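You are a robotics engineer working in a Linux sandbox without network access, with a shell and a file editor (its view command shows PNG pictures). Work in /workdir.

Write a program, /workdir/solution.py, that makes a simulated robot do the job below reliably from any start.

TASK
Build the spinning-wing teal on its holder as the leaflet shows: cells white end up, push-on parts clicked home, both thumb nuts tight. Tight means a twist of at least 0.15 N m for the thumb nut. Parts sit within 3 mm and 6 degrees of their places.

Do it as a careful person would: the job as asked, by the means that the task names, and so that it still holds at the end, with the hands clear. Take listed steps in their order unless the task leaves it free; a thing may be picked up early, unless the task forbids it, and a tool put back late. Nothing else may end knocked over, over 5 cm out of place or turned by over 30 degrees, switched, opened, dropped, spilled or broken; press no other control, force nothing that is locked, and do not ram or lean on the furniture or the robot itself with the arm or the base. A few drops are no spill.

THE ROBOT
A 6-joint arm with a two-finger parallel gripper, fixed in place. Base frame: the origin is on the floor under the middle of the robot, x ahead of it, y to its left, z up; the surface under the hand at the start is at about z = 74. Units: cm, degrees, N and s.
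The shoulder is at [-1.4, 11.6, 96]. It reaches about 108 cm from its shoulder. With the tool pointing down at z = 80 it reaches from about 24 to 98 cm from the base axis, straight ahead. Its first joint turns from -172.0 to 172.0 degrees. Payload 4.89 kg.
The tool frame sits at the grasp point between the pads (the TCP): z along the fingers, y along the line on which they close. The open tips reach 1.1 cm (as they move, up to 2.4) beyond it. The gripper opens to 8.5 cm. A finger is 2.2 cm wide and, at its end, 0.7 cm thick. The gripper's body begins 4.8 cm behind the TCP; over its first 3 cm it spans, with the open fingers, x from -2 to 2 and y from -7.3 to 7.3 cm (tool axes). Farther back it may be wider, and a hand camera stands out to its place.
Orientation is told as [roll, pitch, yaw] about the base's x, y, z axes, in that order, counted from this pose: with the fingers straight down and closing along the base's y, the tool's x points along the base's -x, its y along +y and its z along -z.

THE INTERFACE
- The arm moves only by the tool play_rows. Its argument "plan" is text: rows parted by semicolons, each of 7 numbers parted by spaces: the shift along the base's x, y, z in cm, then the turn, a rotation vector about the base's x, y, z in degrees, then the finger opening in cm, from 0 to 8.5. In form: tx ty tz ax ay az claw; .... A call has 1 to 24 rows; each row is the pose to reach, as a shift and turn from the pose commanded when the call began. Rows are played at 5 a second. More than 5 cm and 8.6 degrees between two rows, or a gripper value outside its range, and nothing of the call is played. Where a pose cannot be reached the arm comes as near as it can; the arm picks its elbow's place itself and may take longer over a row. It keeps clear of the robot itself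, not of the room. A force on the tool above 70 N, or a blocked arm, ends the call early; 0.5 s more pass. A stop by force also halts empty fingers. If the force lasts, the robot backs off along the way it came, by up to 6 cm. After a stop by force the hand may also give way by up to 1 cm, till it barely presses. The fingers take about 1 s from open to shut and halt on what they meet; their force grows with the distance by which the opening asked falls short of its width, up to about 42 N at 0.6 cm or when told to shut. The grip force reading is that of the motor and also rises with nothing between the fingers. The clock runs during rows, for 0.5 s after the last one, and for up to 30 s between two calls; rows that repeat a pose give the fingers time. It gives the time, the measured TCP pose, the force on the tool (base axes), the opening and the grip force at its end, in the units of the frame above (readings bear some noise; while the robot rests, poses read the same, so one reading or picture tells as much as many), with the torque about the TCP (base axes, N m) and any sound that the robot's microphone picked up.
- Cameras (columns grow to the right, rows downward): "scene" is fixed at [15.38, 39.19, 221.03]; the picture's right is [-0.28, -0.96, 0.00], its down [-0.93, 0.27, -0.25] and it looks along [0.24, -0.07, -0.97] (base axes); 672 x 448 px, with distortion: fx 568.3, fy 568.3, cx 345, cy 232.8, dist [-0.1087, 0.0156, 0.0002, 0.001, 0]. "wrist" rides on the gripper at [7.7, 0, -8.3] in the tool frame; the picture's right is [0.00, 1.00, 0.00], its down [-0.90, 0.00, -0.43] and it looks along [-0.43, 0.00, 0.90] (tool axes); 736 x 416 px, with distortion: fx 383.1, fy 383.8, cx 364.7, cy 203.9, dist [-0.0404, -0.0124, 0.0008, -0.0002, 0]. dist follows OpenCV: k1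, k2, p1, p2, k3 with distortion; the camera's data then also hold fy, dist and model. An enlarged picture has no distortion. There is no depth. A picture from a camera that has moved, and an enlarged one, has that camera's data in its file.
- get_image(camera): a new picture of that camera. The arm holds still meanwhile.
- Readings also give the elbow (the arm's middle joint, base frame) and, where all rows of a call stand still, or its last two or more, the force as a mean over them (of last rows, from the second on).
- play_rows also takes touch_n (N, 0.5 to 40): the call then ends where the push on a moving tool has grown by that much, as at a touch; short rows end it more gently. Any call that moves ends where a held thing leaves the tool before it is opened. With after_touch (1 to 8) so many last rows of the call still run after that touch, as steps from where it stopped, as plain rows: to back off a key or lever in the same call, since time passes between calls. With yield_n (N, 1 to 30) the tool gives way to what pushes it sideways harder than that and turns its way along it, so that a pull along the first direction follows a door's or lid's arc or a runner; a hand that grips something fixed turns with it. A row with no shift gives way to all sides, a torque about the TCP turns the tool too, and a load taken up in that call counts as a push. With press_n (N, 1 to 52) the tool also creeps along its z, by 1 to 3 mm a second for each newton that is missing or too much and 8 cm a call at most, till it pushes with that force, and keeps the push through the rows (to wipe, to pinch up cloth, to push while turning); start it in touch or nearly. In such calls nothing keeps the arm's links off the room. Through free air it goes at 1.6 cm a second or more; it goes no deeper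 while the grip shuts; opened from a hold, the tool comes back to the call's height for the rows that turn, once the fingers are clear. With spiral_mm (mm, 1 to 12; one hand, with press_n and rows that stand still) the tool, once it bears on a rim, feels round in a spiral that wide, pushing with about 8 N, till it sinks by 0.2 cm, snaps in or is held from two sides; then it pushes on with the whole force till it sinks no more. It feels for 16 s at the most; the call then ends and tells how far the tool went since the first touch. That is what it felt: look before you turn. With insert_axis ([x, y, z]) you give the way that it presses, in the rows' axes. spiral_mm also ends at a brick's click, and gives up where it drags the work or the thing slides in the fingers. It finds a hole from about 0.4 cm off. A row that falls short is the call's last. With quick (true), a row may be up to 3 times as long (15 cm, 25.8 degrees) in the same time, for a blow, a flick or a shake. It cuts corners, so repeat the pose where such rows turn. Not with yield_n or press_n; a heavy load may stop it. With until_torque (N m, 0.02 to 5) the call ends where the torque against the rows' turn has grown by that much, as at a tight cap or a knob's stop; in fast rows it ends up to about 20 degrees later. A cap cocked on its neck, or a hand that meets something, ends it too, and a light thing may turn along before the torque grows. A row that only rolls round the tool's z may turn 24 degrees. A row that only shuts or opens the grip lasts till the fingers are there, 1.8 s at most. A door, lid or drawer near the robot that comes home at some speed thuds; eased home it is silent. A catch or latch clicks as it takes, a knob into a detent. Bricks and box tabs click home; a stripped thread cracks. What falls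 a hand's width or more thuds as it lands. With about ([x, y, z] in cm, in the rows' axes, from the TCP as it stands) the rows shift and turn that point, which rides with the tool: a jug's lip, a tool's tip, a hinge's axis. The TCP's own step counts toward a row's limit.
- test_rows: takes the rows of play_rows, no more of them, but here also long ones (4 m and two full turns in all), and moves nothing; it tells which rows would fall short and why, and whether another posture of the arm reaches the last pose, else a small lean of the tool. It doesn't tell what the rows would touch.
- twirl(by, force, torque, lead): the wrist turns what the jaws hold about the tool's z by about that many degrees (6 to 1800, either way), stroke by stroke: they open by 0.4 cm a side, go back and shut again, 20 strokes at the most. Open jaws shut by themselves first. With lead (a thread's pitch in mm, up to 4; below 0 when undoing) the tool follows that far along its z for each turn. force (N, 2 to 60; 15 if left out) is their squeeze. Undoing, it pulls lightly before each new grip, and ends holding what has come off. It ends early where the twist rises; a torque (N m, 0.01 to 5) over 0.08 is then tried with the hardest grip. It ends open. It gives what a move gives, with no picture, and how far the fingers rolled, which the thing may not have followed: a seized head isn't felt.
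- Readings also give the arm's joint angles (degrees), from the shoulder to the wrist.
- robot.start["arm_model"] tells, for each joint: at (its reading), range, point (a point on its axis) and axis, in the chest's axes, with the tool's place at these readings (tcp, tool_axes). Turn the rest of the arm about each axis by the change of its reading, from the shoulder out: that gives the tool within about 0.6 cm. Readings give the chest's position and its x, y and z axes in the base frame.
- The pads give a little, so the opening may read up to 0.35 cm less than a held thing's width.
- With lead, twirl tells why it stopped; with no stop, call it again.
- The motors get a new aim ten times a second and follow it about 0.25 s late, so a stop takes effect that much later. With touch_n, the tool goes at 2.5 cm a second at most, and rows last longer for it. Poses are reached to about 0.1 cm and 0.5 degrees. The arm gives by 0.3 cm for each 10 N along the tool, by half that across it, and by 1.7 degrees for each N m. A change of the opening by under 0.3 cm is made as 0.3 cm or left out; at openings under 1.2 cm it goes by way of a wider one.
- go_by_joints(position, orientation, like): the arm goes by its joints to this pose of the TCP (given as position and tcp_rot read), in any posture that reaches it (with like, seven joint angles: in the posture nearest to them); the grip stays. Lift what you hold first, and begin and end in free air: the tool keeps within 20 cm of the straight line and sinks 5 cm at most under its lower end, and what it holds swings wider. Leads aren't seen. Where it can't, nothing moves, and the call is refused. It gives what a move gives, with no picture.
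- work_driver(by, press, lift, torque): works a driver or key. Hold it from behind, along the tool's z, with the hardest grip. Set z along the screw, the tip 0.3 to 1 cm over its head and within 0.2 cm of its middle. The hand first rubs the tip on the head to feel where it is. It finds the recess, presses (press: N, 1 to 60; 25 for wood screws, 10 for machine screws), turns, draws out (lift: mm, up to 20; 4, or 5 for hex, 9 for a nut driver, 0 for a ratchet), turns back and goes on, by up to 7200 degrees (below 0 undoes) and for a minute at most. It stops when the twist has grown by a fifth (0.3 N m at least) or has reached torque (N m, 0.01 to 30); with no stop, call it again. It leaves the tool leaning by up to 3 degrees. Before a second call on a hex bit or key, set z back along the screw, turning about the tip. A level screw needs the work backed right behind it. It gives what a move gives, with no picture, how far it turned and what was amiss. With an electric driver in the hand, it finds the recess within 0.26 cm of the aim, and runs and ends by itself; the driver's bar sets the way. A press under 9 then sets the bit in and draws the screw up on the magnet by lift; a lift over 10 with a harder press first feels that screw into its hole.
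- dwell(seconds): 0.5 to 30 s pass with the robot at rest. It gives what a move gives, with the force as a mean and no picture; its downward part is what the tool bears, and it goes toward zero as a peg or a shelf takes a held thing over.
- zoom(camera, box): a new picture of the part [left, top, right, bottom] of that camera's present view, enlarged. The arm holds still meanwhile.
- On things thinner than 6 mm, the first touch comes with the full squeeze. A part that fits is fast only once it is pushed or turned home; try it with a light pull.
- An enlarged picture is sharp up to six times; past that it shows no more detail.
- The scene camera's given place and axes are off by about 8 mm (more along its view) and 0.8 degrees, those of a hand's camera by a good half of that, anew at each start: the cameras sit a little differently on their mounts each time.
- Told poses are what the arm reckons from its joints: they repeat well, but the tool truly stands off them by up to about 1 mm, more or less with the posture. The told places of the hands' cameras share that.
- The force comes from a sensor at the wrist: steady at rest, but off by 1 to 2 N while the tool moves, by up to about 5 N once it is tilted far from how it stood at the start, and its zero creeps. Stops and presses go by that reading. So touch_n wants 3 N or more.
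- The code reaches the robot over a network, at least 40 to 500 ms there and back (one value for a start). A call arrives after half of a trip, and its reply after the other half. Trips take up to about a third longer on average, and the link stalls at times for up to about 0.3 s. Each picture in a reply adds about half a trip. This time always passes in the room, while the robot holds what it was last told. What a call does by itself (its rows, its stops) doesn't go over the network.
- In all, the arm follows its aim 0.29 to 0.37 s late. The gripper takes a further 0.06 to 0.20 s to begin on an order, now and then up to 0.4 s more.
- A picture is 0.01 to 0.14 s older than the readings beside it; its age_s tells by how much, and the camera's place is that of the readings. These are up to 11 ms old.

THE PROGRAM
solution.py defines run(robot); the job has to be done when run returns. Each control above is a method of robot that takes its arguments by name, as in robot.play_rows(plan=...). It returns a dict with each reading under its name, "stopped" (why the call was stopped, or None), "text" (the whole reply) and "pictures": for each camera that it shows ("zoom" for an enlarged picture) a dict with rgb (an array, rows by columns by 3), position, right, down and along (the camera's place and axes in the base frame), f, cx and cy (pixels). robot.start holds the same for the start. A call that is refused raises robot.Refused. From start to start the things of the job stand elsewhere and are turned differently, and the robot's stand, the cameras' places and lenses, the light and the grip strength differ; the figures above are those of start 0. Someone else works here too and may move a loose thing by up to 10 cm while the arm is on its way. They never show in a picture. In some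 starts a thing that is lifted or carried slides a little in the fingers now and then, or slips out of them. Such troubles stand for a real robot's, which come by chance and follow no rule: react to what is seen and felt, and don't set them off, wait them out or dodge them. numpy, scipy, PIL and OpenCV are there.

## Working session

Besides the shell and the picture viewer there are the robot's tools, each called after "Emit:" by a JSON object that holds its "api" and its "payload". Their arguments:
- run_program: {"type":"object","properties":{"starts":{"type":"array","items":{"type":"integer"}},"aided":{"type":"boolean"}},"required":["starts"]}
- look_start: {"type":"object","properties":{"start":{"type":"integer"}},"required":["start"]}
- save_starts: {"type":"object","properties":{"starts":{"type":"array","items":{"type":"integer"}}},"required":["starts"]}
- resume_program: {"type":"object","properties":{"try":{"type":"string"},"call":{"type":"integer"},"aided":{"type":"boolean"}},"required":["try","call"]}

Start 0 reads:
time_s: 0.0
position: [38.01, 36.45, 101.09]
tcp_rot: [0.0, 0.0, 0.0]
contact_force: [0.0, 0.0, 0.0]
ft_torque: [0.0, 0.0, 0.0]
finger_gap: 8.51
grip_force: 0.2
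joint angles: [32.7, -0.4, 0.0, 110.0, 109.6, 90.0, 32.7]
elbow: [5.42, 0.41, 138.5]
chest position: [-0.04, -0.0, 95.99]
chest axes: [[1.0, 0.0, 0.0], [0.0, 1.0, 0.0], [0.0, 0.0, 1.0]]
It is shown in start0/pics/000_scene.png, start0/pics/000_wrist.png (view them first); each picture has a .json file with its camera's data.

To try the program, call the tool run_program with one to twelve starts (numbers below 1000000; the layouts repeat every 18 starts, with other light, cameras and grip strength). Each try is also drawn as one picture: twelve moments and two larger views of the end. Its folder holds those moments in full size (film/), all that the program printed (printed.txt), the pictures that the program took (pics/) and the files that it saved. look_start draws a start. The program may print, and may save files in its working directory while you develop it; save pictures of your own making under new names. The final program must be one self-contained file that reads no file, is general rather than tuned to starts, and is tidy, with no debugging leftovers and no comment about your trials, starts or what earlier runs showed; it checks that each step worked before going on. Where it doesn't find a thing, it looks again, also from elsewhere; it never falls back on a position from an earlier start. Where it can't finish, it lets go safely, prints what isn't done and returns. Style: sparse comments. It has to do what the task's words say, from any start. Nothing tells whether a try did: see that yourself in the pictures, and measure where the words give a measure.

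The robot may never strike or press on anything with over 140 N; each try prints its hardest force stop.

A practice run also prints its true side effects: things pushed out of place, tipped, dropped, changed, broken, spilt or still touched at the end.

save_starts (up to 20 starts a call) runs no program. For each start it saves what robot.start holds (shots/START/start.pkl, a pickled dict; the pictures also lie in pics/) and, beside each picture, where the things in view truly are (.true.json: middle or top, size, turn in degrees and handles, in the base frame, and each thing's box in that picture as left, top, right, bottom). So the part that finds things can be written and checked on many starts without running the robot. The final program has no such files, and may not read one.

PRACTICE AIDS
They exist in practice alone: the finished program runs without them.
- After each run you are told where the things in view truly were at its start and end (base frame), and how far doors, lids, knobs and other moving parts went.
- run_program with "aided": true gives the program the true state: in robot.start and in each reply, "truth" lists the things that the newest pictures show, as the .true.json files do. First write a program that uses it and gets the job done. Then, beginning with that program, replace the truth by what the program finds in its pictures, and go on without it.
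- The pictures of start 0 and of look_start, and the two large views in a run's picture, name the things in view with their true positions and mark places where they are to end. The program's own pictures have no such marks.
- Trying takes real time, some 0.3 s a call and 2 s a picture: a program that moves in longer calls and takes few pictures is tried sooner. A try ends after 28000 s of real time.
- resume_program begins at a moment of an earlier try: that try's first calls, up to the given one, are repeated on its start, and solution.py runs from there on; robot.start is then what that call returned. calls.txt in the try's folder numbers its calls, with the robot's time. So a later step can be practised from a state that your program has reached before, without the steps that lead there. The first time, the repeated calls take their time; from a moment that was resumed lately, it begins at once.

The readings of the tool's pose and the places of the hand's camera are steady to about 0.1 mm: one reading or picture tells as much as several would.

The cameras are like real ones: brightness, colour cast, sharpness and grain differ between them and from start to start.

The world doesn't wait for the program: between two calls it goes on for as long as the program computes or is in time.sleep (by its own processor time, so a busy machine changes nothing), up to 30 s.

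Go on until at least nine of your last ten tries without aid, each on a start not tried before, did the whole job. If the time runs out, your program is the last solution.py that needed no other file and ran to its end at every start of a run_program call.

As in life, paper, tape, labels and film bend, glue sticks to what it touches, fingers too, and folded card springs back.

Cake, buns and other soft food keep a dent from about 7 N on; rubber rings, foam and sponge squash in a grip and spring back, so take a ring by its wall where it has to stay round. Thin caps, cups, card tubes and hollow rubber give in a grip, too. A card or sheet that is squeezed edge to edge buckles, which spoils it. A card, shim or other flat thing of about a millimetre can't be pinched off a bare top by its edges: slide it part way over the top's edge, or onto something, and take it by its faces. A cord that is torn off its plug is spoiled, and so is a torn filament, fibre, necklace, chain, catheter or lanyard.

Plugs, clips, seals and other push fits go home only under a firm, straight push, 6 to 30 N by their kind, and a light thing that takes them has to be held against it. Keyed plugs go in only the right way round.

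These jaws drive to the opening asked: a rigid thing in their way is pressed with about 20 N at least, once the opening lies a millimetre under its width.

```bash
cd /workdir; ls -laR . | head -50; cat start0/pics/*.json; nproc; free -g; python3 -c "import sys, numpy, scipy, cv2; print(sys.version, numpy.__version__, scipy.__version__, cv2.__version__)"
```

```text
.:
total 16
drwxr-xr-x  4 agent agent 4096 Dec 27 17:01 .
drwxr-xr-x 22 root  root  4096 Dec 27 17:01 ..
drwxr-xr-x  2 agent agent 4096 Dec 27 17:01 pics
drwxr-xr-x  3 agent agent 4096 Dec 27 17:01 start0

./pics:
total 8
drwxr-xr-x 2 agent agent 4096 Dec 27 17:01 .
drwxr-xr-x 4 agent agent 4096 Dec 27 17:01 ..

./start0:
total 12
drwxr-xr-x 3 agent agent 4096 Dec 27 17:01 .
drwxr-xr-x 4 agent agent 4096 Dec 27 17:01 ..
drwxr-xr-x 2 agent agent 4096 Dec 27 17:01 pics

./start0/pics:
total 860
drwxr-xr-x 2 agent agent   4096 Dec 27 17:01 .
drwxr-xr-x 3 agent agent   4096 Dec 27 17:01 ..
-rw-r--r-- 1 agent agent    273 Jan  1  1970 000_scene.json
-rw-r--r-- 1 agent agent 468080 Jan  1  1970 000_scene.png
-rw-r--r-- 1 agent agent    274 Jan  1  1970 000_wrist.json
-rw-r--r-- 1 agent agent 392892 Jan  1  1970 000_wrist.png
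{"position": [15.38, 39.19, 221.03], "right": [-0.278, -0.9606, 0.0], "down": [-0.9304, 0.2692, -0.2486], "along": [0.2388, -0.0691, -0.9686], "f": 568.3, "cx": 345.0, "cy": 232.8, "fy": 568.3, "dist": [-0.1087, 0.0156, 0.0002, 0.001, 0], "model": "radial", "age_s": 0.047}{"position": [30.42, 36.56, 109.42], "right": [0.0005, 1.0, -0.0008], "down": [0.9022, -0.0001, 0.4312], "along": [0.4312, -0.0009, -0.9022], "f": 383.1, "cx": 364.7, "cy": 203.9, "fy": 383.8, "dist": [-0.0404, -0.0124, 0.0008, -0.0002, 0], "model": "radial", "age_s": 0.04}2
               total        used        free      shared  buff/cache   available
Mem:               3           0           3           0           0           3
Swap:              0           0           0
3.13.15 (main, Aug  5 2026, 12:25:43) [GCC 15.3.0] 2.3.5 1.16.1 4.12.0
```

View /workdir/start0/pics/000_scene.png

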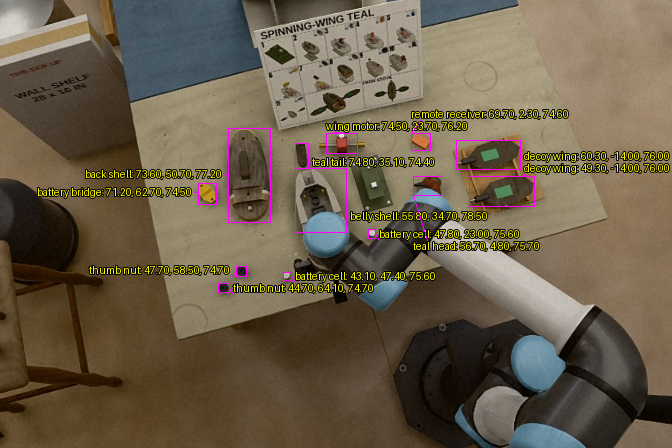

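View /workdir/start0/pics/000_wrist.png

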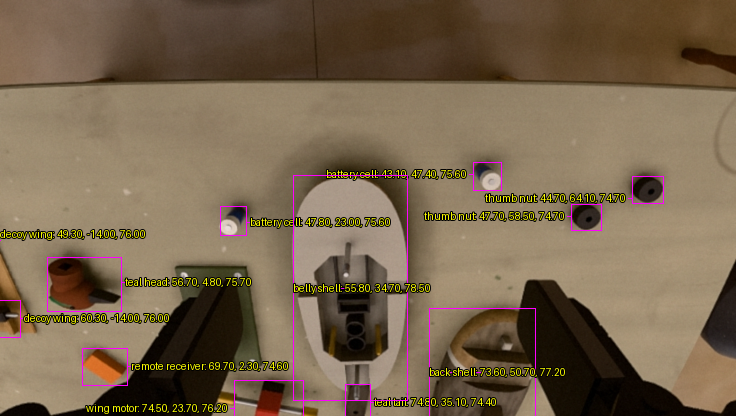

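Emit:
{"api": "save_starts", "payload": {"starts": [0,1,2,3,4,5,6,7,8,9,10,11,12,13,14,15,16,17]}}

```text
shots/0: start.pkl, pics/000_scene.true.json, pics/000_wrist.true.json
shots/1: start.pkl, pics/000_scene.true.json, pics/000_wrist.true.json
shots/2: start.pkl, pics/000_scene.true.json, pics/000_wrist.true.json
shots/3: start.pkl, pics/000_scene.true.json, pics/000_wrist.true.json
shots/4: start.pkl, pics/000_scene.true.json, pics/000_wrist.true.json
shots/5: start.pkl, pics/000_scene.true.json, pics/000_wrist.true.json
shots/6: start.pkl, pics/000_scene.true.json, pics/000_wrist.true.json
shots/7: start.pkl, pics/000_scene.true.json, pics/000_wrist.true.json
shots/8: start.pkl, pics/000_scene.true.json, pics/000_wrist.true.json
shots/9: start.pkl, pics/000_scene.true.json, pics/000_wrist.true.json
shots/10: start.pkl, pics/000_scene.true.json, pics/000_wrist.true.json
shots/11: start.pkl, pics/000_scene.true.json, pics/000_wrist.true.json
shots/12: start.pkl, pics/000_scene.true.json, pics/000_wrist.true.json
shots/13: start.pkl, pics/000_scene.true.json, pics/000_wrist.true.json
shots/14: start.pkl, pics/000_scene.true.json, pics/000_wrist.true.json
shots/15: start.pkl, pics/000_scene.true.json, pics/000_wrist.true.json
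shots/16: start.pkl, pics/000_scene.true.json, pics/000_wrist.true.json
shots/17: start.pkl, pics/000_scene.true.json, pics/000_wrist.true.json
```

Emit:
{"api": "look_start", "payload": {"start": 1}}

```text
time_s: 0.0
position: [58.19, -11.16, 107.21]
tcp_rot: [0.0, -0.1, 0.0]
contact_force: [0.0, 0.0, 0.0]
ft_torque: [0.0, 0.0, 0.0]
finger_gap: 8.5
grip_force: 0.2
joint angles: [-26.6, 4.1, 0.0, 96.1, 100.3, 90.0, -26.7]
elbow: [9.11, -0.71, 138.41]
chest position: [0.01, 0.02, 96.0]
chest axes: [[1.0, 0.0004, 0.0], [-0.0004, 1.0, 0.0], [0.0, 0.0, 1.0]]
pictures: runs/002_start1/pics/000_scene.png, runs/002_start1/pics/000_wrist.png
```

```bash
cd /workdir; ls -R shots/0 runs; cat shots/0/pics/000_scene.true.json; echo; cat shots/0/pics/000_wrist.true.json; python3 -c "
import pickle
d=pickle.load(open('shots/0/start.pkl','rb'))
for k,v in d.items():
    if k=='pictures':
        for c,p in v.items(): print(c,{a:(b.shape if a=='rgb' else b) for a,b in p.items()})
    else: print(k,v)
"
```

```text
runs:
002_start1

runs/002_start1:
pics

runs/002_start1/pics:
000_scene.json
000_scene.png
000_wrist.json
000_wrist.png

shots/0:
pics
start.pkl

shots/0/pics:
000_scene.json
000_scene.png
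000_scene.true.json
000_wrist.json
000_wrist.png
000_wrist.true.json
{"time_s": 0.0, "things": [{"name": "battery cell", "centre": [47.8, 23.0, 75.6], "size": [1.6, 1.6, 3.2], "yaw": -154.0, "tilt": 0, "foot_top_z": [74.0, 77.2], "box": [368, 229, 375, 238]}, {"name": "battery cell", "centre": [43.1, 47.4, 75.6], "size": [1.6, 1.6, 3.2], "yaw": -53.0, "tilt": 0, "foot_top_z": [74.0, 77.2], "box": [283, 272, 291, 280]}, {"name": "teal tail", "centre": [74.8, 35.1, 74.4], "size": [6.7, 2.6, 0.9], "yaw": -8.0, "tilt": 0, "foot_top_z": [74.0, 74.9], "box": [295, 143, 308, 168]}, {"name": "back shell", "centre": [73.6, 50.7, 77.2], "size": [27.0, 11.0, 6.4], "yaw": 172.0, "tilt": 0, "foot_top_z": [74.0, 80.4], "box": [228, 128, 270, 222]}, {"name": "belly shell", "centre": [55.8, 34.7, 78.5], "size": [26.6, 11.0, 8.9], "yaw": -178.0, "tilt": 0, "foot_top_z": [74.0, 82.9], "box": [295, 168, 346, 232]}, {"name": "wing motor", "centre": [74.5, 23.7, 76.2], "size": [4.6, 8.6, 4.4], "yaw": -14.0, "tilt": 0, "foot_top_z": [74.0, 78.4], "box": [326, 133, 357, 153]}, {"name": "battery bridge", "centre": [71.2, 62.7, 74.5], "size": [3.6, 6.2, 1.1], "yaw": -67.0, "tilt": 0, "foot_top_z": [74.0, 75.1], "box": [198, 183, 216, 204]}, {"name": "remote receiver", "centre": [69.7, 2.3, 74.6], "size": [1.2, 2.8, 4.6], "yaw": -139.0, "tilt": 90, "foot_top_z": [74.0, 75.2], "box": [411, 133, 430, 150]}, {"name": "thumb nut", "centre": [47.7, 58.5, 74.7], "size": [2.4, 2.3, 1.5], "yaw": 144.0, "tilt": 0, "foot_top_z": [74.0, 75.5], "box": [236, 266, 246, 276]}, {"name": "thumb nut", "centre": [44.7, 64.1, 74.7], "size": [2.4, 2.3, 1.5], "yaw": -7.0, "tilt": 0, "foot_top_z": [74.0, 75.5], "box": [218, 283, 229, 292]}, {"name": "teal head", "centre": [56.7, 4.8, 75.7], "size": [7.8, 3.3, 5.1], "yaw":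 74.0, "tilt": 90, "foot_top_z": [73.8, 77.7], "box": [413, 176, 441, 195]}, {"name": "decoy wing", "centre": [49.3, -14.0, 76.0], "size": [7.6, 1.4, 18.7], "yaw": 0.0, "tilt": 90, "foot_top_z": [75.3, 76.7], "box": [469, 176, 534, 206]}, {"name": "decoy wing", "centre": [60.3, -14.0, 76.0], "size": [7.6, 1.4, 18.7], "yaw": 0.0, "tilt": 90, "foot_top_z": [75.3, 76.7], "box": [456, 140, 520, 169]}]}
{"time_s": 0.0, "things": [{"name": "battery cell", "centre": [47.8, 23.0, 75.6], "size": [1.6, 1.6, 3.2], "yaw": -154.0, "tilt": 0, "foot_top_z": [74.0, 77.2], "box": [220, 206, 246, 235]}, {"name": "battery cell", "centre": [43.1, 47.4, 75.6], "size": [1.6, 1.6, 3.2], "yaw": -53.0, "tilt": 0, "foot_top_z": [74.0, 77.2], "box": [473, 162, 501, 190]}, {"name": "teal tail", "centre": [74.8, 35.1, 74.4], "size": [6.7, 2.6, 0.9], "yaw": -8.0, "tilt": 0, "foot_top_z": [74.0, 74.9], "box": [345, 384, 370, 417]}, {"name": "back shell", "centre": [73.6, 50.7, 77.2], "size": [27.0, 11.0, 6.4], "yaw": 172.0, "tilt": 0, "foot_top_z": [74.0, 80.4], "box": [429, 308, 535, 435]}, {"name": "belly shell", "centre": [55.8, 34.7, 78.5], "size": [26.6, 11.0, 8.9], "yaw": -178.0, "tilt": 0, "foot_top_z": [74.0, 82.9], "box": [293, 175, 407, 400]}, {"name": "wing motor", "centre": [74.5, 23.7, 76.2], "size": [4.6, 8.6, 4.4], "yaw": -14.0, "tilt": 0, "foot_top_z": [74.0, 78.4], "box": [234, 380, 303, 431]}, {"name": "battery bridge", "centre": [71.2, 62.7, 74.5], "size": [3.6, 6.2, 1.1], "yaw": -67.0, "tilt": 0, "foot_top_z": [74.0, 75.1]}, {"name": "remote receiver", "centre": [69.7, 2.3, 74.6], "size": [1.2, 2.8, 4.6], "yaw": -139.0, "tilt": 90, "foot_top_z": [74.0, 75.2], "box": [82, 348, 127, 385]}, {"name": "thumb nut", "centre": [47.7, 58.5, 74.7], "size": [2.4, 2.3, 1.5], "yaw": 144.0, "tilt":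 0, "foot_top_z": [74.0, 75.5], "box": [571, 204, 601, 230]}, {"name": "thumb nut", "centre": [44.7, 64.1, 74.7], "size": [2.4, 2.3, 1.5], "yaw": -7.0, "tilt": 0, "foot_top_z": [74.0, 75.5], "box": [632, 176, 663, 203]}, {"name": "teal head", "centre": [56.7, 4.8, 75.7], "size": [7.8, 3.3, 5.1], "yaw": 74.0, "tilt": 90, "foot_top_z": [73.8, 77.7], "box": [47, 257, 121, 311]}, {"name": "decoy wing", "centre": [49.3, -14.0, 76.0], "size": [7.6, 1.4, 18.7], "yaw": 0.0, "tilt": 90, "foot_top_z": [75.3, 76.7], "box": [-24, 230, -18, 235]}, {"name": "decoy wing", "centre": [60.3, -14.0, 76.0], "size": [7.6, 1.4, 18.7], "yaw": 0.0, "tilt": 90, "foot_top_z": [75.3, 76.7], "box": [-22, 300, 20, 337]}]}stopped None
text time_s: 0.0
position: [38.01, 36.45, 101.09]
tcp_rot: [0.0, 0.0, 0.0]
contact_force: [0.0, 0.0, 0.0]
ft_torque: [0.0, 0.0, 0.0]
finger_gap: 8.51
grip_force: 0.2
joint angles: [32.7, -0.4, 0.0, 110.0, 109.6, 90.0, 32.7]
elbow: [5.42, 0.41, 138.5]
chest position: [-0.04, -0.0, 95.99]
chest axes: [[1.0, 0.0, 0.0], [0.0, 1.0, 0.0], [0.0, 0.0, 1.0]]
time_s 0.0
position [38.01, 36.45, 101.09]
tcp_rot [0.0, 0.0, 0.0]
contact_force [0.0, 0.0, 0.0]
ft_torque [0.0, 0.0, 0.0]
finger_gap 8.51
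grip_force 0.2
joint angles [32.7, -0.4, 0.0, 110.0, 109.6, 90.0, 32.7]
elbow [5.42, 0.41, 138.5]
chest position [-0.04, -0.0, 95.99]
chest axes [[1.0, 0.0, 0.0], [0.0, 1.0, 0.0], [0.0, 0.0, 1.0]]
scene {'position': array([ 15.38,  39.19, 221.03]), 'right': array([-0.278 , -0.9606,  0.    ]), 'down': array([-0.9304,  0.2692, -0.2486]), 'along': array([ 0.2388, -0.0691, -0.9686]), 'f': 568.3, 'cx': 345.0, 'cy': 232.8, 'fy': 568.3, 'dist': array([-0.1087,  0.0156,  0.0002,  0.001 ,  0.    ]), 'model': 'radial', 'age_s': 0.047, 'rgb': (448, 672, 3)}
wrist {'position': array([ 30.42,  36.56, 109.42]), 'right': array([ 5.e-04,  1.e+00, -8.e-04]), 'down': array([ 9.022e-01, -1.000e-04,  4.312e-01]), 'along': array([ 4.312e-01, -9.000e-04, -9.022e-01]), 'f': 383.1, 'cx': 364.7, 'cy': 203.9, 'fy': 383.8, 'dist': array([-0.0404, -0.0124,  0.0008, -0.0002,  0.    ]), 'model': 'radial', 'age_s': 0.04, 'rgb': (416, 736, 3)}
arm_model {'at': [32.69, -0.37, 0.0, 110.03, 109.65, 90.01, 32.67], 'range': [[-170.0, 170.0], [-95.0, 112.0], [0.0, 0.0], [2.0, 164.0], [-66.0, 273.0], [-170.0, 170.0], [-175.0, 175.0]], 'point': [[6.0, 0.0, 0.0], [-1.45, 11.61, 0.0], [-1.45, 11.61, 0.0], [5.39, 0.44, 42.5], [36.46, 20.38, 29.31], [29.6, 31.07, 29.31], [38.02, 36.46, 19.31]], 'axis': [[0.0, 0.0, 1.0], [-0.5401, 0.8416, 0.0], [0.0, 0.0, 0.0], [-0.5401, 0.8416, 0.0], [0.5401, -0.8416, 0.0], [-0.8416, -0.5401, 0.0002], [-0.0001, -0.0003, -1.0]], 'slides': [False, False, False, False, False, False, False], 'tcp': [38.02, 36.46, 5.1], 'tool_axes': [[-1.0, -0.0003, 0.0001], [-0.0003, 1.0, -0.0003], [-0.0001, -0.0003, -1.0]]}
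```

View /workdir/runs/002_start1/pics/000_scene.png

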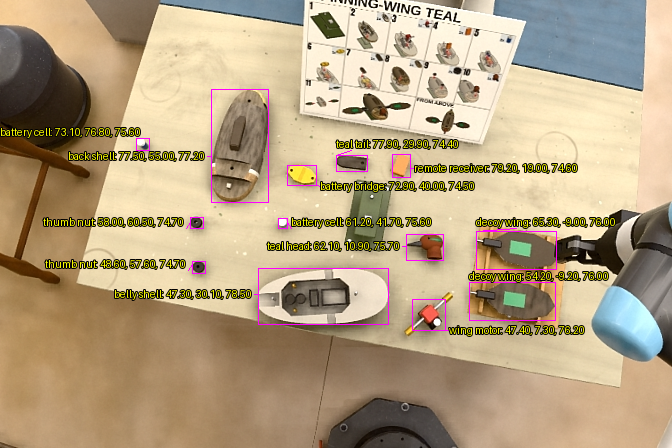

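View /workdir/runs/002_start1/pics/000_wrist.png

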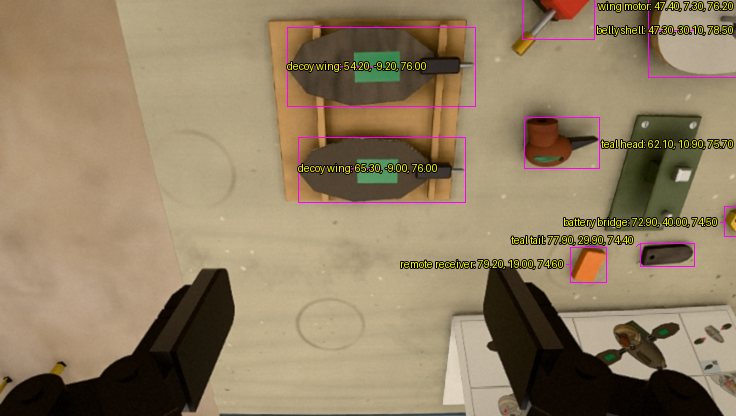

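```bash
cd /workdir; cat > solution.py <<'EOF'
import numpy as np, cv2
def run(robot):
    print([m for m in dir(robot) if not m.startswith('_')])
    for box in ([250,0,430,130],[255,25,345,85],[335,15,425,75],[260,60,350,130],[335,50,425,120],[285,130,405,240],[190,120,300,230],[400,120,550,220]):
        r=robot.zoom(camera='scene',box=box)
        p=r['pictures']['zoom']
        print({a:(b.shape if a=='rgb' else b) for a,b in p.items()})
    print(r['text'])
    print(r.keys())
    print(r.get('truth'))
EOF
python3 - <<'EOF'
import cv2, numpy as np
ims=[cv2.imread(f'/workdir/shots/{i}/pics/000_scene.png') for i in range(18)]
for k in range(3):
    s=ims[6*k:6*k+6]
    cv2.imwrite(f'/workdir/pics/scenes{k}.png',np.vstack([np.hstack(s[0:2]),np.hstack(s[2:4]),np.hstack(s[4:6])]))
EOF
```

```text
(no output)
```

Emit:
{"api": "run_program", "payload": {"starts": [0], "aided": true}}

```text
start 0: the program ran to its end; ended at 3 s after 8 calls; force stops 0; side effects: none; picture: runs/003_start0/film.png
truly, at the start (base frame, cm): battery cell middle [47.8, 23.0, 75.6], turned -154.0 degrees; battery cell middle [43.1, 47.4, 75.6], turned -53.0 degrees; teal tail middle [74.8, 35.1, 74.4], turned -8.0 degrees; back shell middle [73.6, 50.7, 77.2], turned 172.0 degrees; belly shell middle [55.8, 34.7, 78.5], turned -178.0 degrees; wing motor middle [74.5, 23.7, 76.2], turned -14.0 degrees; battery bridge middle [71.2, 62.7, 74.5], turned -67.0 degrees; remote receiver middle [69.7, 2.3, 74.6], turned -139.0 degrees; thumb nut middle [47.7, 58.5, 74.7], turned 144.0 degrees; thumb nut middle [44.7, 64.1, 74.7], turned -7.0 degrees; teal head middle [56.7, 4.8, 75.7], turned 74.0 degrees; decoy wing middle [49.3, -14.0, 76.0], turned 0.0 degrees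; decoy wing middle [60.3, -14.0, 76.0], turned 0.0 degrees
truly, at the end (base frame, cm): battery cell middle [47.8, 23.0, 75.6], turned -154.0 degrees; battery cell middle [43.1, 47.4, 75.6], turned -53.0 degrees; teal tail middle [74.8, 35.1, 74.4], turned -8.0 degrees; back shell middle [73.6, 50.7, 77.2], turned 172.0 degrees; belly shell middle [55.8, 34.7, 78.5], turned -178.0 degrees; wing motor middle [74.5, 23.7, 76.2], turned -14.0 degrees; battery bridge middle [71.2, 62.7, 74.5], turned -67.0 degrees; remote receiver middle [69.7, 2.3, 74.6], turned -139.0 degrees; thumb nut middle [47.7, 58.5, 74.7], turned 144.0 degrees; thumb nut middle [44.7, 64.1, 74.7], turned -7.0 degrees; teal head middle [56.7, 4.8, 75.7], turned 74.0 degrees; decoy wing middle [49.3, -14.0, 76.0], turned 0.0 degrees; decoy wing middle [60.3, -14.0, 76.0], turned 0.0 degrees
[ 0.2388, -0.0691, -0.9686]), 'f': 2302.3, 'cx': 336.1, 'cy': 418.5, 'age_s': 0.043, 'rgb': (448, 672, 3)}
{'position': array([ 15.38,  39.19, 221.03]), 'right': array([-0.278 , -0.9606,  0.    ]), 'down': array([-0.9304,  0.2692, -0.2486]), 'along': array([ 0.2388, -0.0691, -0.9686]), 'f': 2282.0, 'cx': 741.9, 'cy': 459.0, 'age_s': 0.04, 'rgb': (448, 672, 3)}
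{'position': array([ 15.38,  39.19, 221.03]), 'right': array([-0.278 , -0.9606,  0.    ]), 'down': array([-0.9304,  0.2692, -0.2486]), 'along': array([ 0.2388, -0.0691, -0.9686]), 'f': 2486.6, 'cx': -241.1, 'cy': 503.2, 'age_s': 0.05, 'rgb': (448, 672, 3)}
4.38 times; it has an f, cx and cy of its own
dict_keys(['stopped', 'text', '4.38 times; it has an f, cx and cy of its own', 'truth', 'pictures'])
[{'name': 'battery cell', 'centre': [47.8, 23.0, 75.6], 'size': [1.6, 1.6, 3.2], 'yaw': -154.0, 'tilt': 0, 'foot_top_z': [74.0, 77.2]}, {'name': 'battery cell', 'centre': [43.1, 47.4, 75.6], 'size': [1.6, 1.6, 3.2], 'yaw': -53.0, 'tilt': 0, 'foot_top_z': [74.0, 77.2]}, {'name': 'teal tail', 'centre': [74.8, 35.1, 74.4], 'size': [6.7, 2.6, 0.9], 'yaw': -8.0, 'tilt': 0, 'foot_top_z': [74.0, 74.9]}, {'name': 'back shell', 'centre': [73.6, 50.7, 77.2], 'size': [27.0, 11.0, 6.4], 'yaw': 172.0, 'tilt': 0, 'foot_top_z': [74.0, 80.4]}, {'name': 'belly shell', 'centre': [55.8, 34.7, 78.5], 'size': [26.6, 11.0, 8.9], 'yaw': -178.0, 'tilt': 0, 'foot_top_z': [74.0, 82.9]}, {'name': 'wing motor', 'centre': [74.5, 23.7, 76.2], 'size': [4.6, 8.6, 4.4], 'yaw': -14.0, 'tilt': 0, 'foot_top_z': [74.0, 78.4]}, {'name': 'battery bridge', 'centre': [71.2, 62.7, 74.5], 'size': [3.6, 6.2, 1.1], 'yaw': -67.0, 'tilt': 0, 'foot_top_z': [74.0, 75.1]}, {'name': 'remote receiver', 'centre': [69.7, 2.3, 74.6], 'size': [1.2, 2.8, 4.6], 'yaw': -139.0, 'tilt': 90, 'foot_top_z': [74.0, 75.2]}, {'name': 'thumb nut', 'centre': [47.7, 58.5, 74.7], 'size': [2.4, 2.3, 1.5], 'yaw': 144.0, 'tilt': 0, 'foot_top_z': [74.0, 75.5]}, {'name': 'thumb nut', 'centre': [44.7, 64.1, 74.7], 'size': [2.4, 2.3, 1.5], 'yaw': -7.0, 'tilt': 0, 'foot_top_z': [74.0, 75.5]}, {'name': 'teal head', 'centre': [56.7, 4.8, 75.7], 'size': [7.8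, 3.3, 5.1], 'yaw': 74.0, 'tilt': 90, 'foot_top_z': [73.8, 77.7]}, {'name': 'decoy wing', 'centre': [49.3, -14.0, 76.0], 'size': [7.6, 1.4, 18.7], 'yaw': 0.0, 'tilt': 90, 'foot_top_z': [75.3, 76.7]}, {'name': 'decoy wing', 'centre': [60.3, -14.0, 76.0], 'size': [7.6, 1.4, 18.7], 'yaw': 0.0, 'tilt': 90, 'foot_top_z': [75.3, 76.7]}]
```

```bash
cd /workdir; ls -R runs/003_start0; cat runs/003_start0/calls.txt; head -c 1500 runs/003_start0/printed.txt
```

```text
runs/003_start0:
calls.txt
film
film.png
pics
printed.txt
solution.py

runs/003_start0/film:
00_0s.png
01_0s.png
02_0s.png
03_0s.png
04_0s.png
05_0s.png
06_3s.png
07_3s.png
08_3s.png
09_3s.png
10_3s.png
11_3s.png

runs/003_start0/pics:
000_scene.json
000_scene.png
000_wrist.json
000_wrist.png
001_zoom.json
001_zoom.png
002_zoom.json
002_zoom.png
003_zoom.json
003_zoom.png
004_zoom.json
004_zoom.png
005_zoom.json
005_zoom.png
006_zoom.json
006_zoom.png
007_zoom.json
007_zoom.png
008_zoom.json
008_zoom.png
1 0.1 s zoom
2 0.5 s zoom
3 0.8 s zoom
4 1.1 s zoom
5 1.4 s zoom
6 1.7 s zoom
7 2.1 s zoom
8 2.4 s zoom
['Refused', 'start']
{'position': array([ 15.38,  39.19, 221.03]), 'right': array([-0.278 , -0.9606,  0.    ]), 'down': array([-0.9304,  0.2692, -0.2486]), 'along': array([ 0.2388, -0.0691, -0.9686]), 'f': 1887.3, 'cx': 353.4, 'cy': 790.5, 'age_s': 0.044, 'rgb': (448, 672, 3)}
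{'position': array([ 15.38,  39.19, 221.03]), 'right': array([-0.278 , -0.9606,  0.    ]), 'down': array([-0.9304,  0.2692, -0.2486]), 'along': array([ 0.2388, -0.0691, -0.9686]), 'f': 4062.7, 'cx': 663.7, 'cy': 1512.6, 'age_s': 0.04, 'rgb': (448, 672, 3)}
{'position': array([ 15.38,  39.19, 221.03]), 'right': array([-0.278 , -0.9606,  0.    ]), 'down': array([-0.9304,  0.2692, -0.2486]), 'along': array([ 0.2388, -0.0691, -0.9686]), 'f': 4062.7, 'cx': 81.9, 'cy': 1586.1, 'age_s': 0.037, 'rgb': (448, 672, 3)}
{'position': array([ 15.38,  39.19, 221.03]), 'right': array([-0.278 , -0.9606,  0.    ]), 'down': array([-0.9304,  0.2692, -0.2486]), 'along': array([ 0.2388, -0.0691, -0.9686]), 'f': 3537.8, 'cx': 588.5, 'cy': 1090.1, 'age_s': 0.047, 'rgb': (448, 672, 3)}
{'position': array([ 15.38,  39.19, 221.03]), 'right': array([-0.278 , -0.9606,  0.    ]), 'down': array([-0.9304,  0.2692, -0.2486]), 'along': array([ 0.2388, -0.0691, -0.9686]), 'f': 3533.4, 'cx': 115.8, 'cy': 1152.1, 'age_s': 0.023, 'rgb': (448, 672, 3)}
{'position': array([ 15.38,  39.19, 221.03]), 'right': array([-0.278 , -0.9606,  0.    ]), 'down': array([-0.9304,  0.2692, -0.2486]), 'along': array([ 0.2388, -0.0691, -0.9686]), 'f': 2302.3,
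```

View /workdir/pics/scenes0.png

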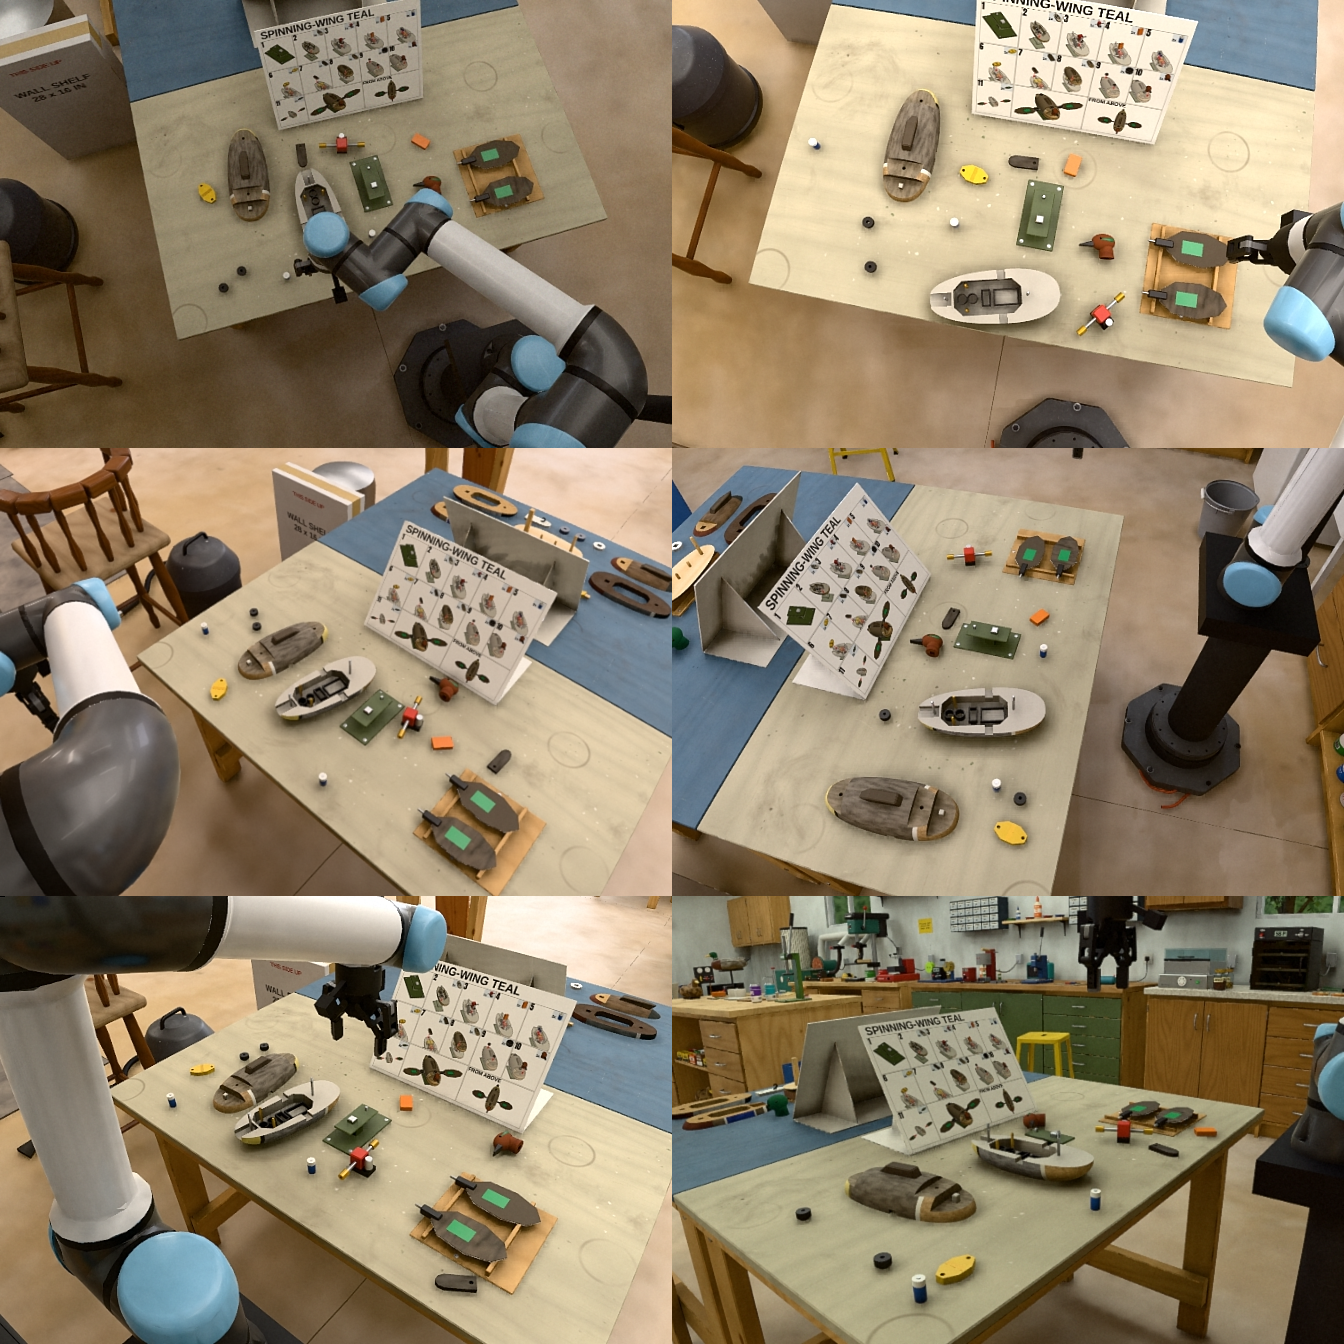

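View /workdir/runs/003_start0/film.png

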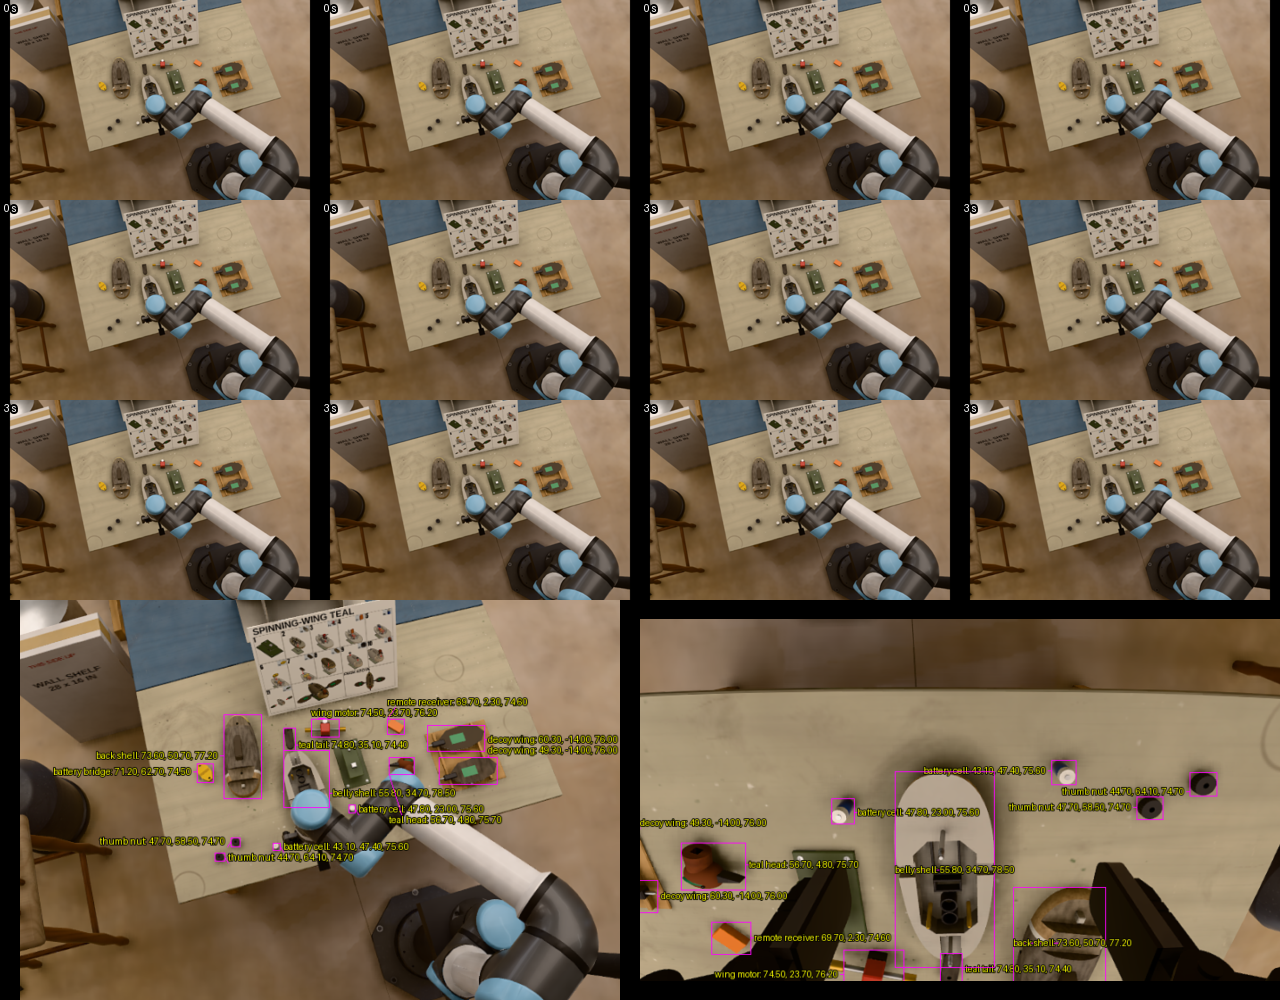

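```bash
cd /workdir; python3 - <<'EOF'
import cv2, numpy as np
ims=[cv2.imread(f'runs/003_start0/pics/00{i}_zoom.png') for i in range(1,9)]
cv2.imwrite('pics/a.png',np.vstack([np.hstack(ims[1:3]),np.hstack(ims[3:5])]))
cv2.imwrite('pics/b.png',np.vstack([np.hstack([ims[0],ims[5]]),np.hstack(ims[6:8])]))
EOF
```

```text
(no output)
```

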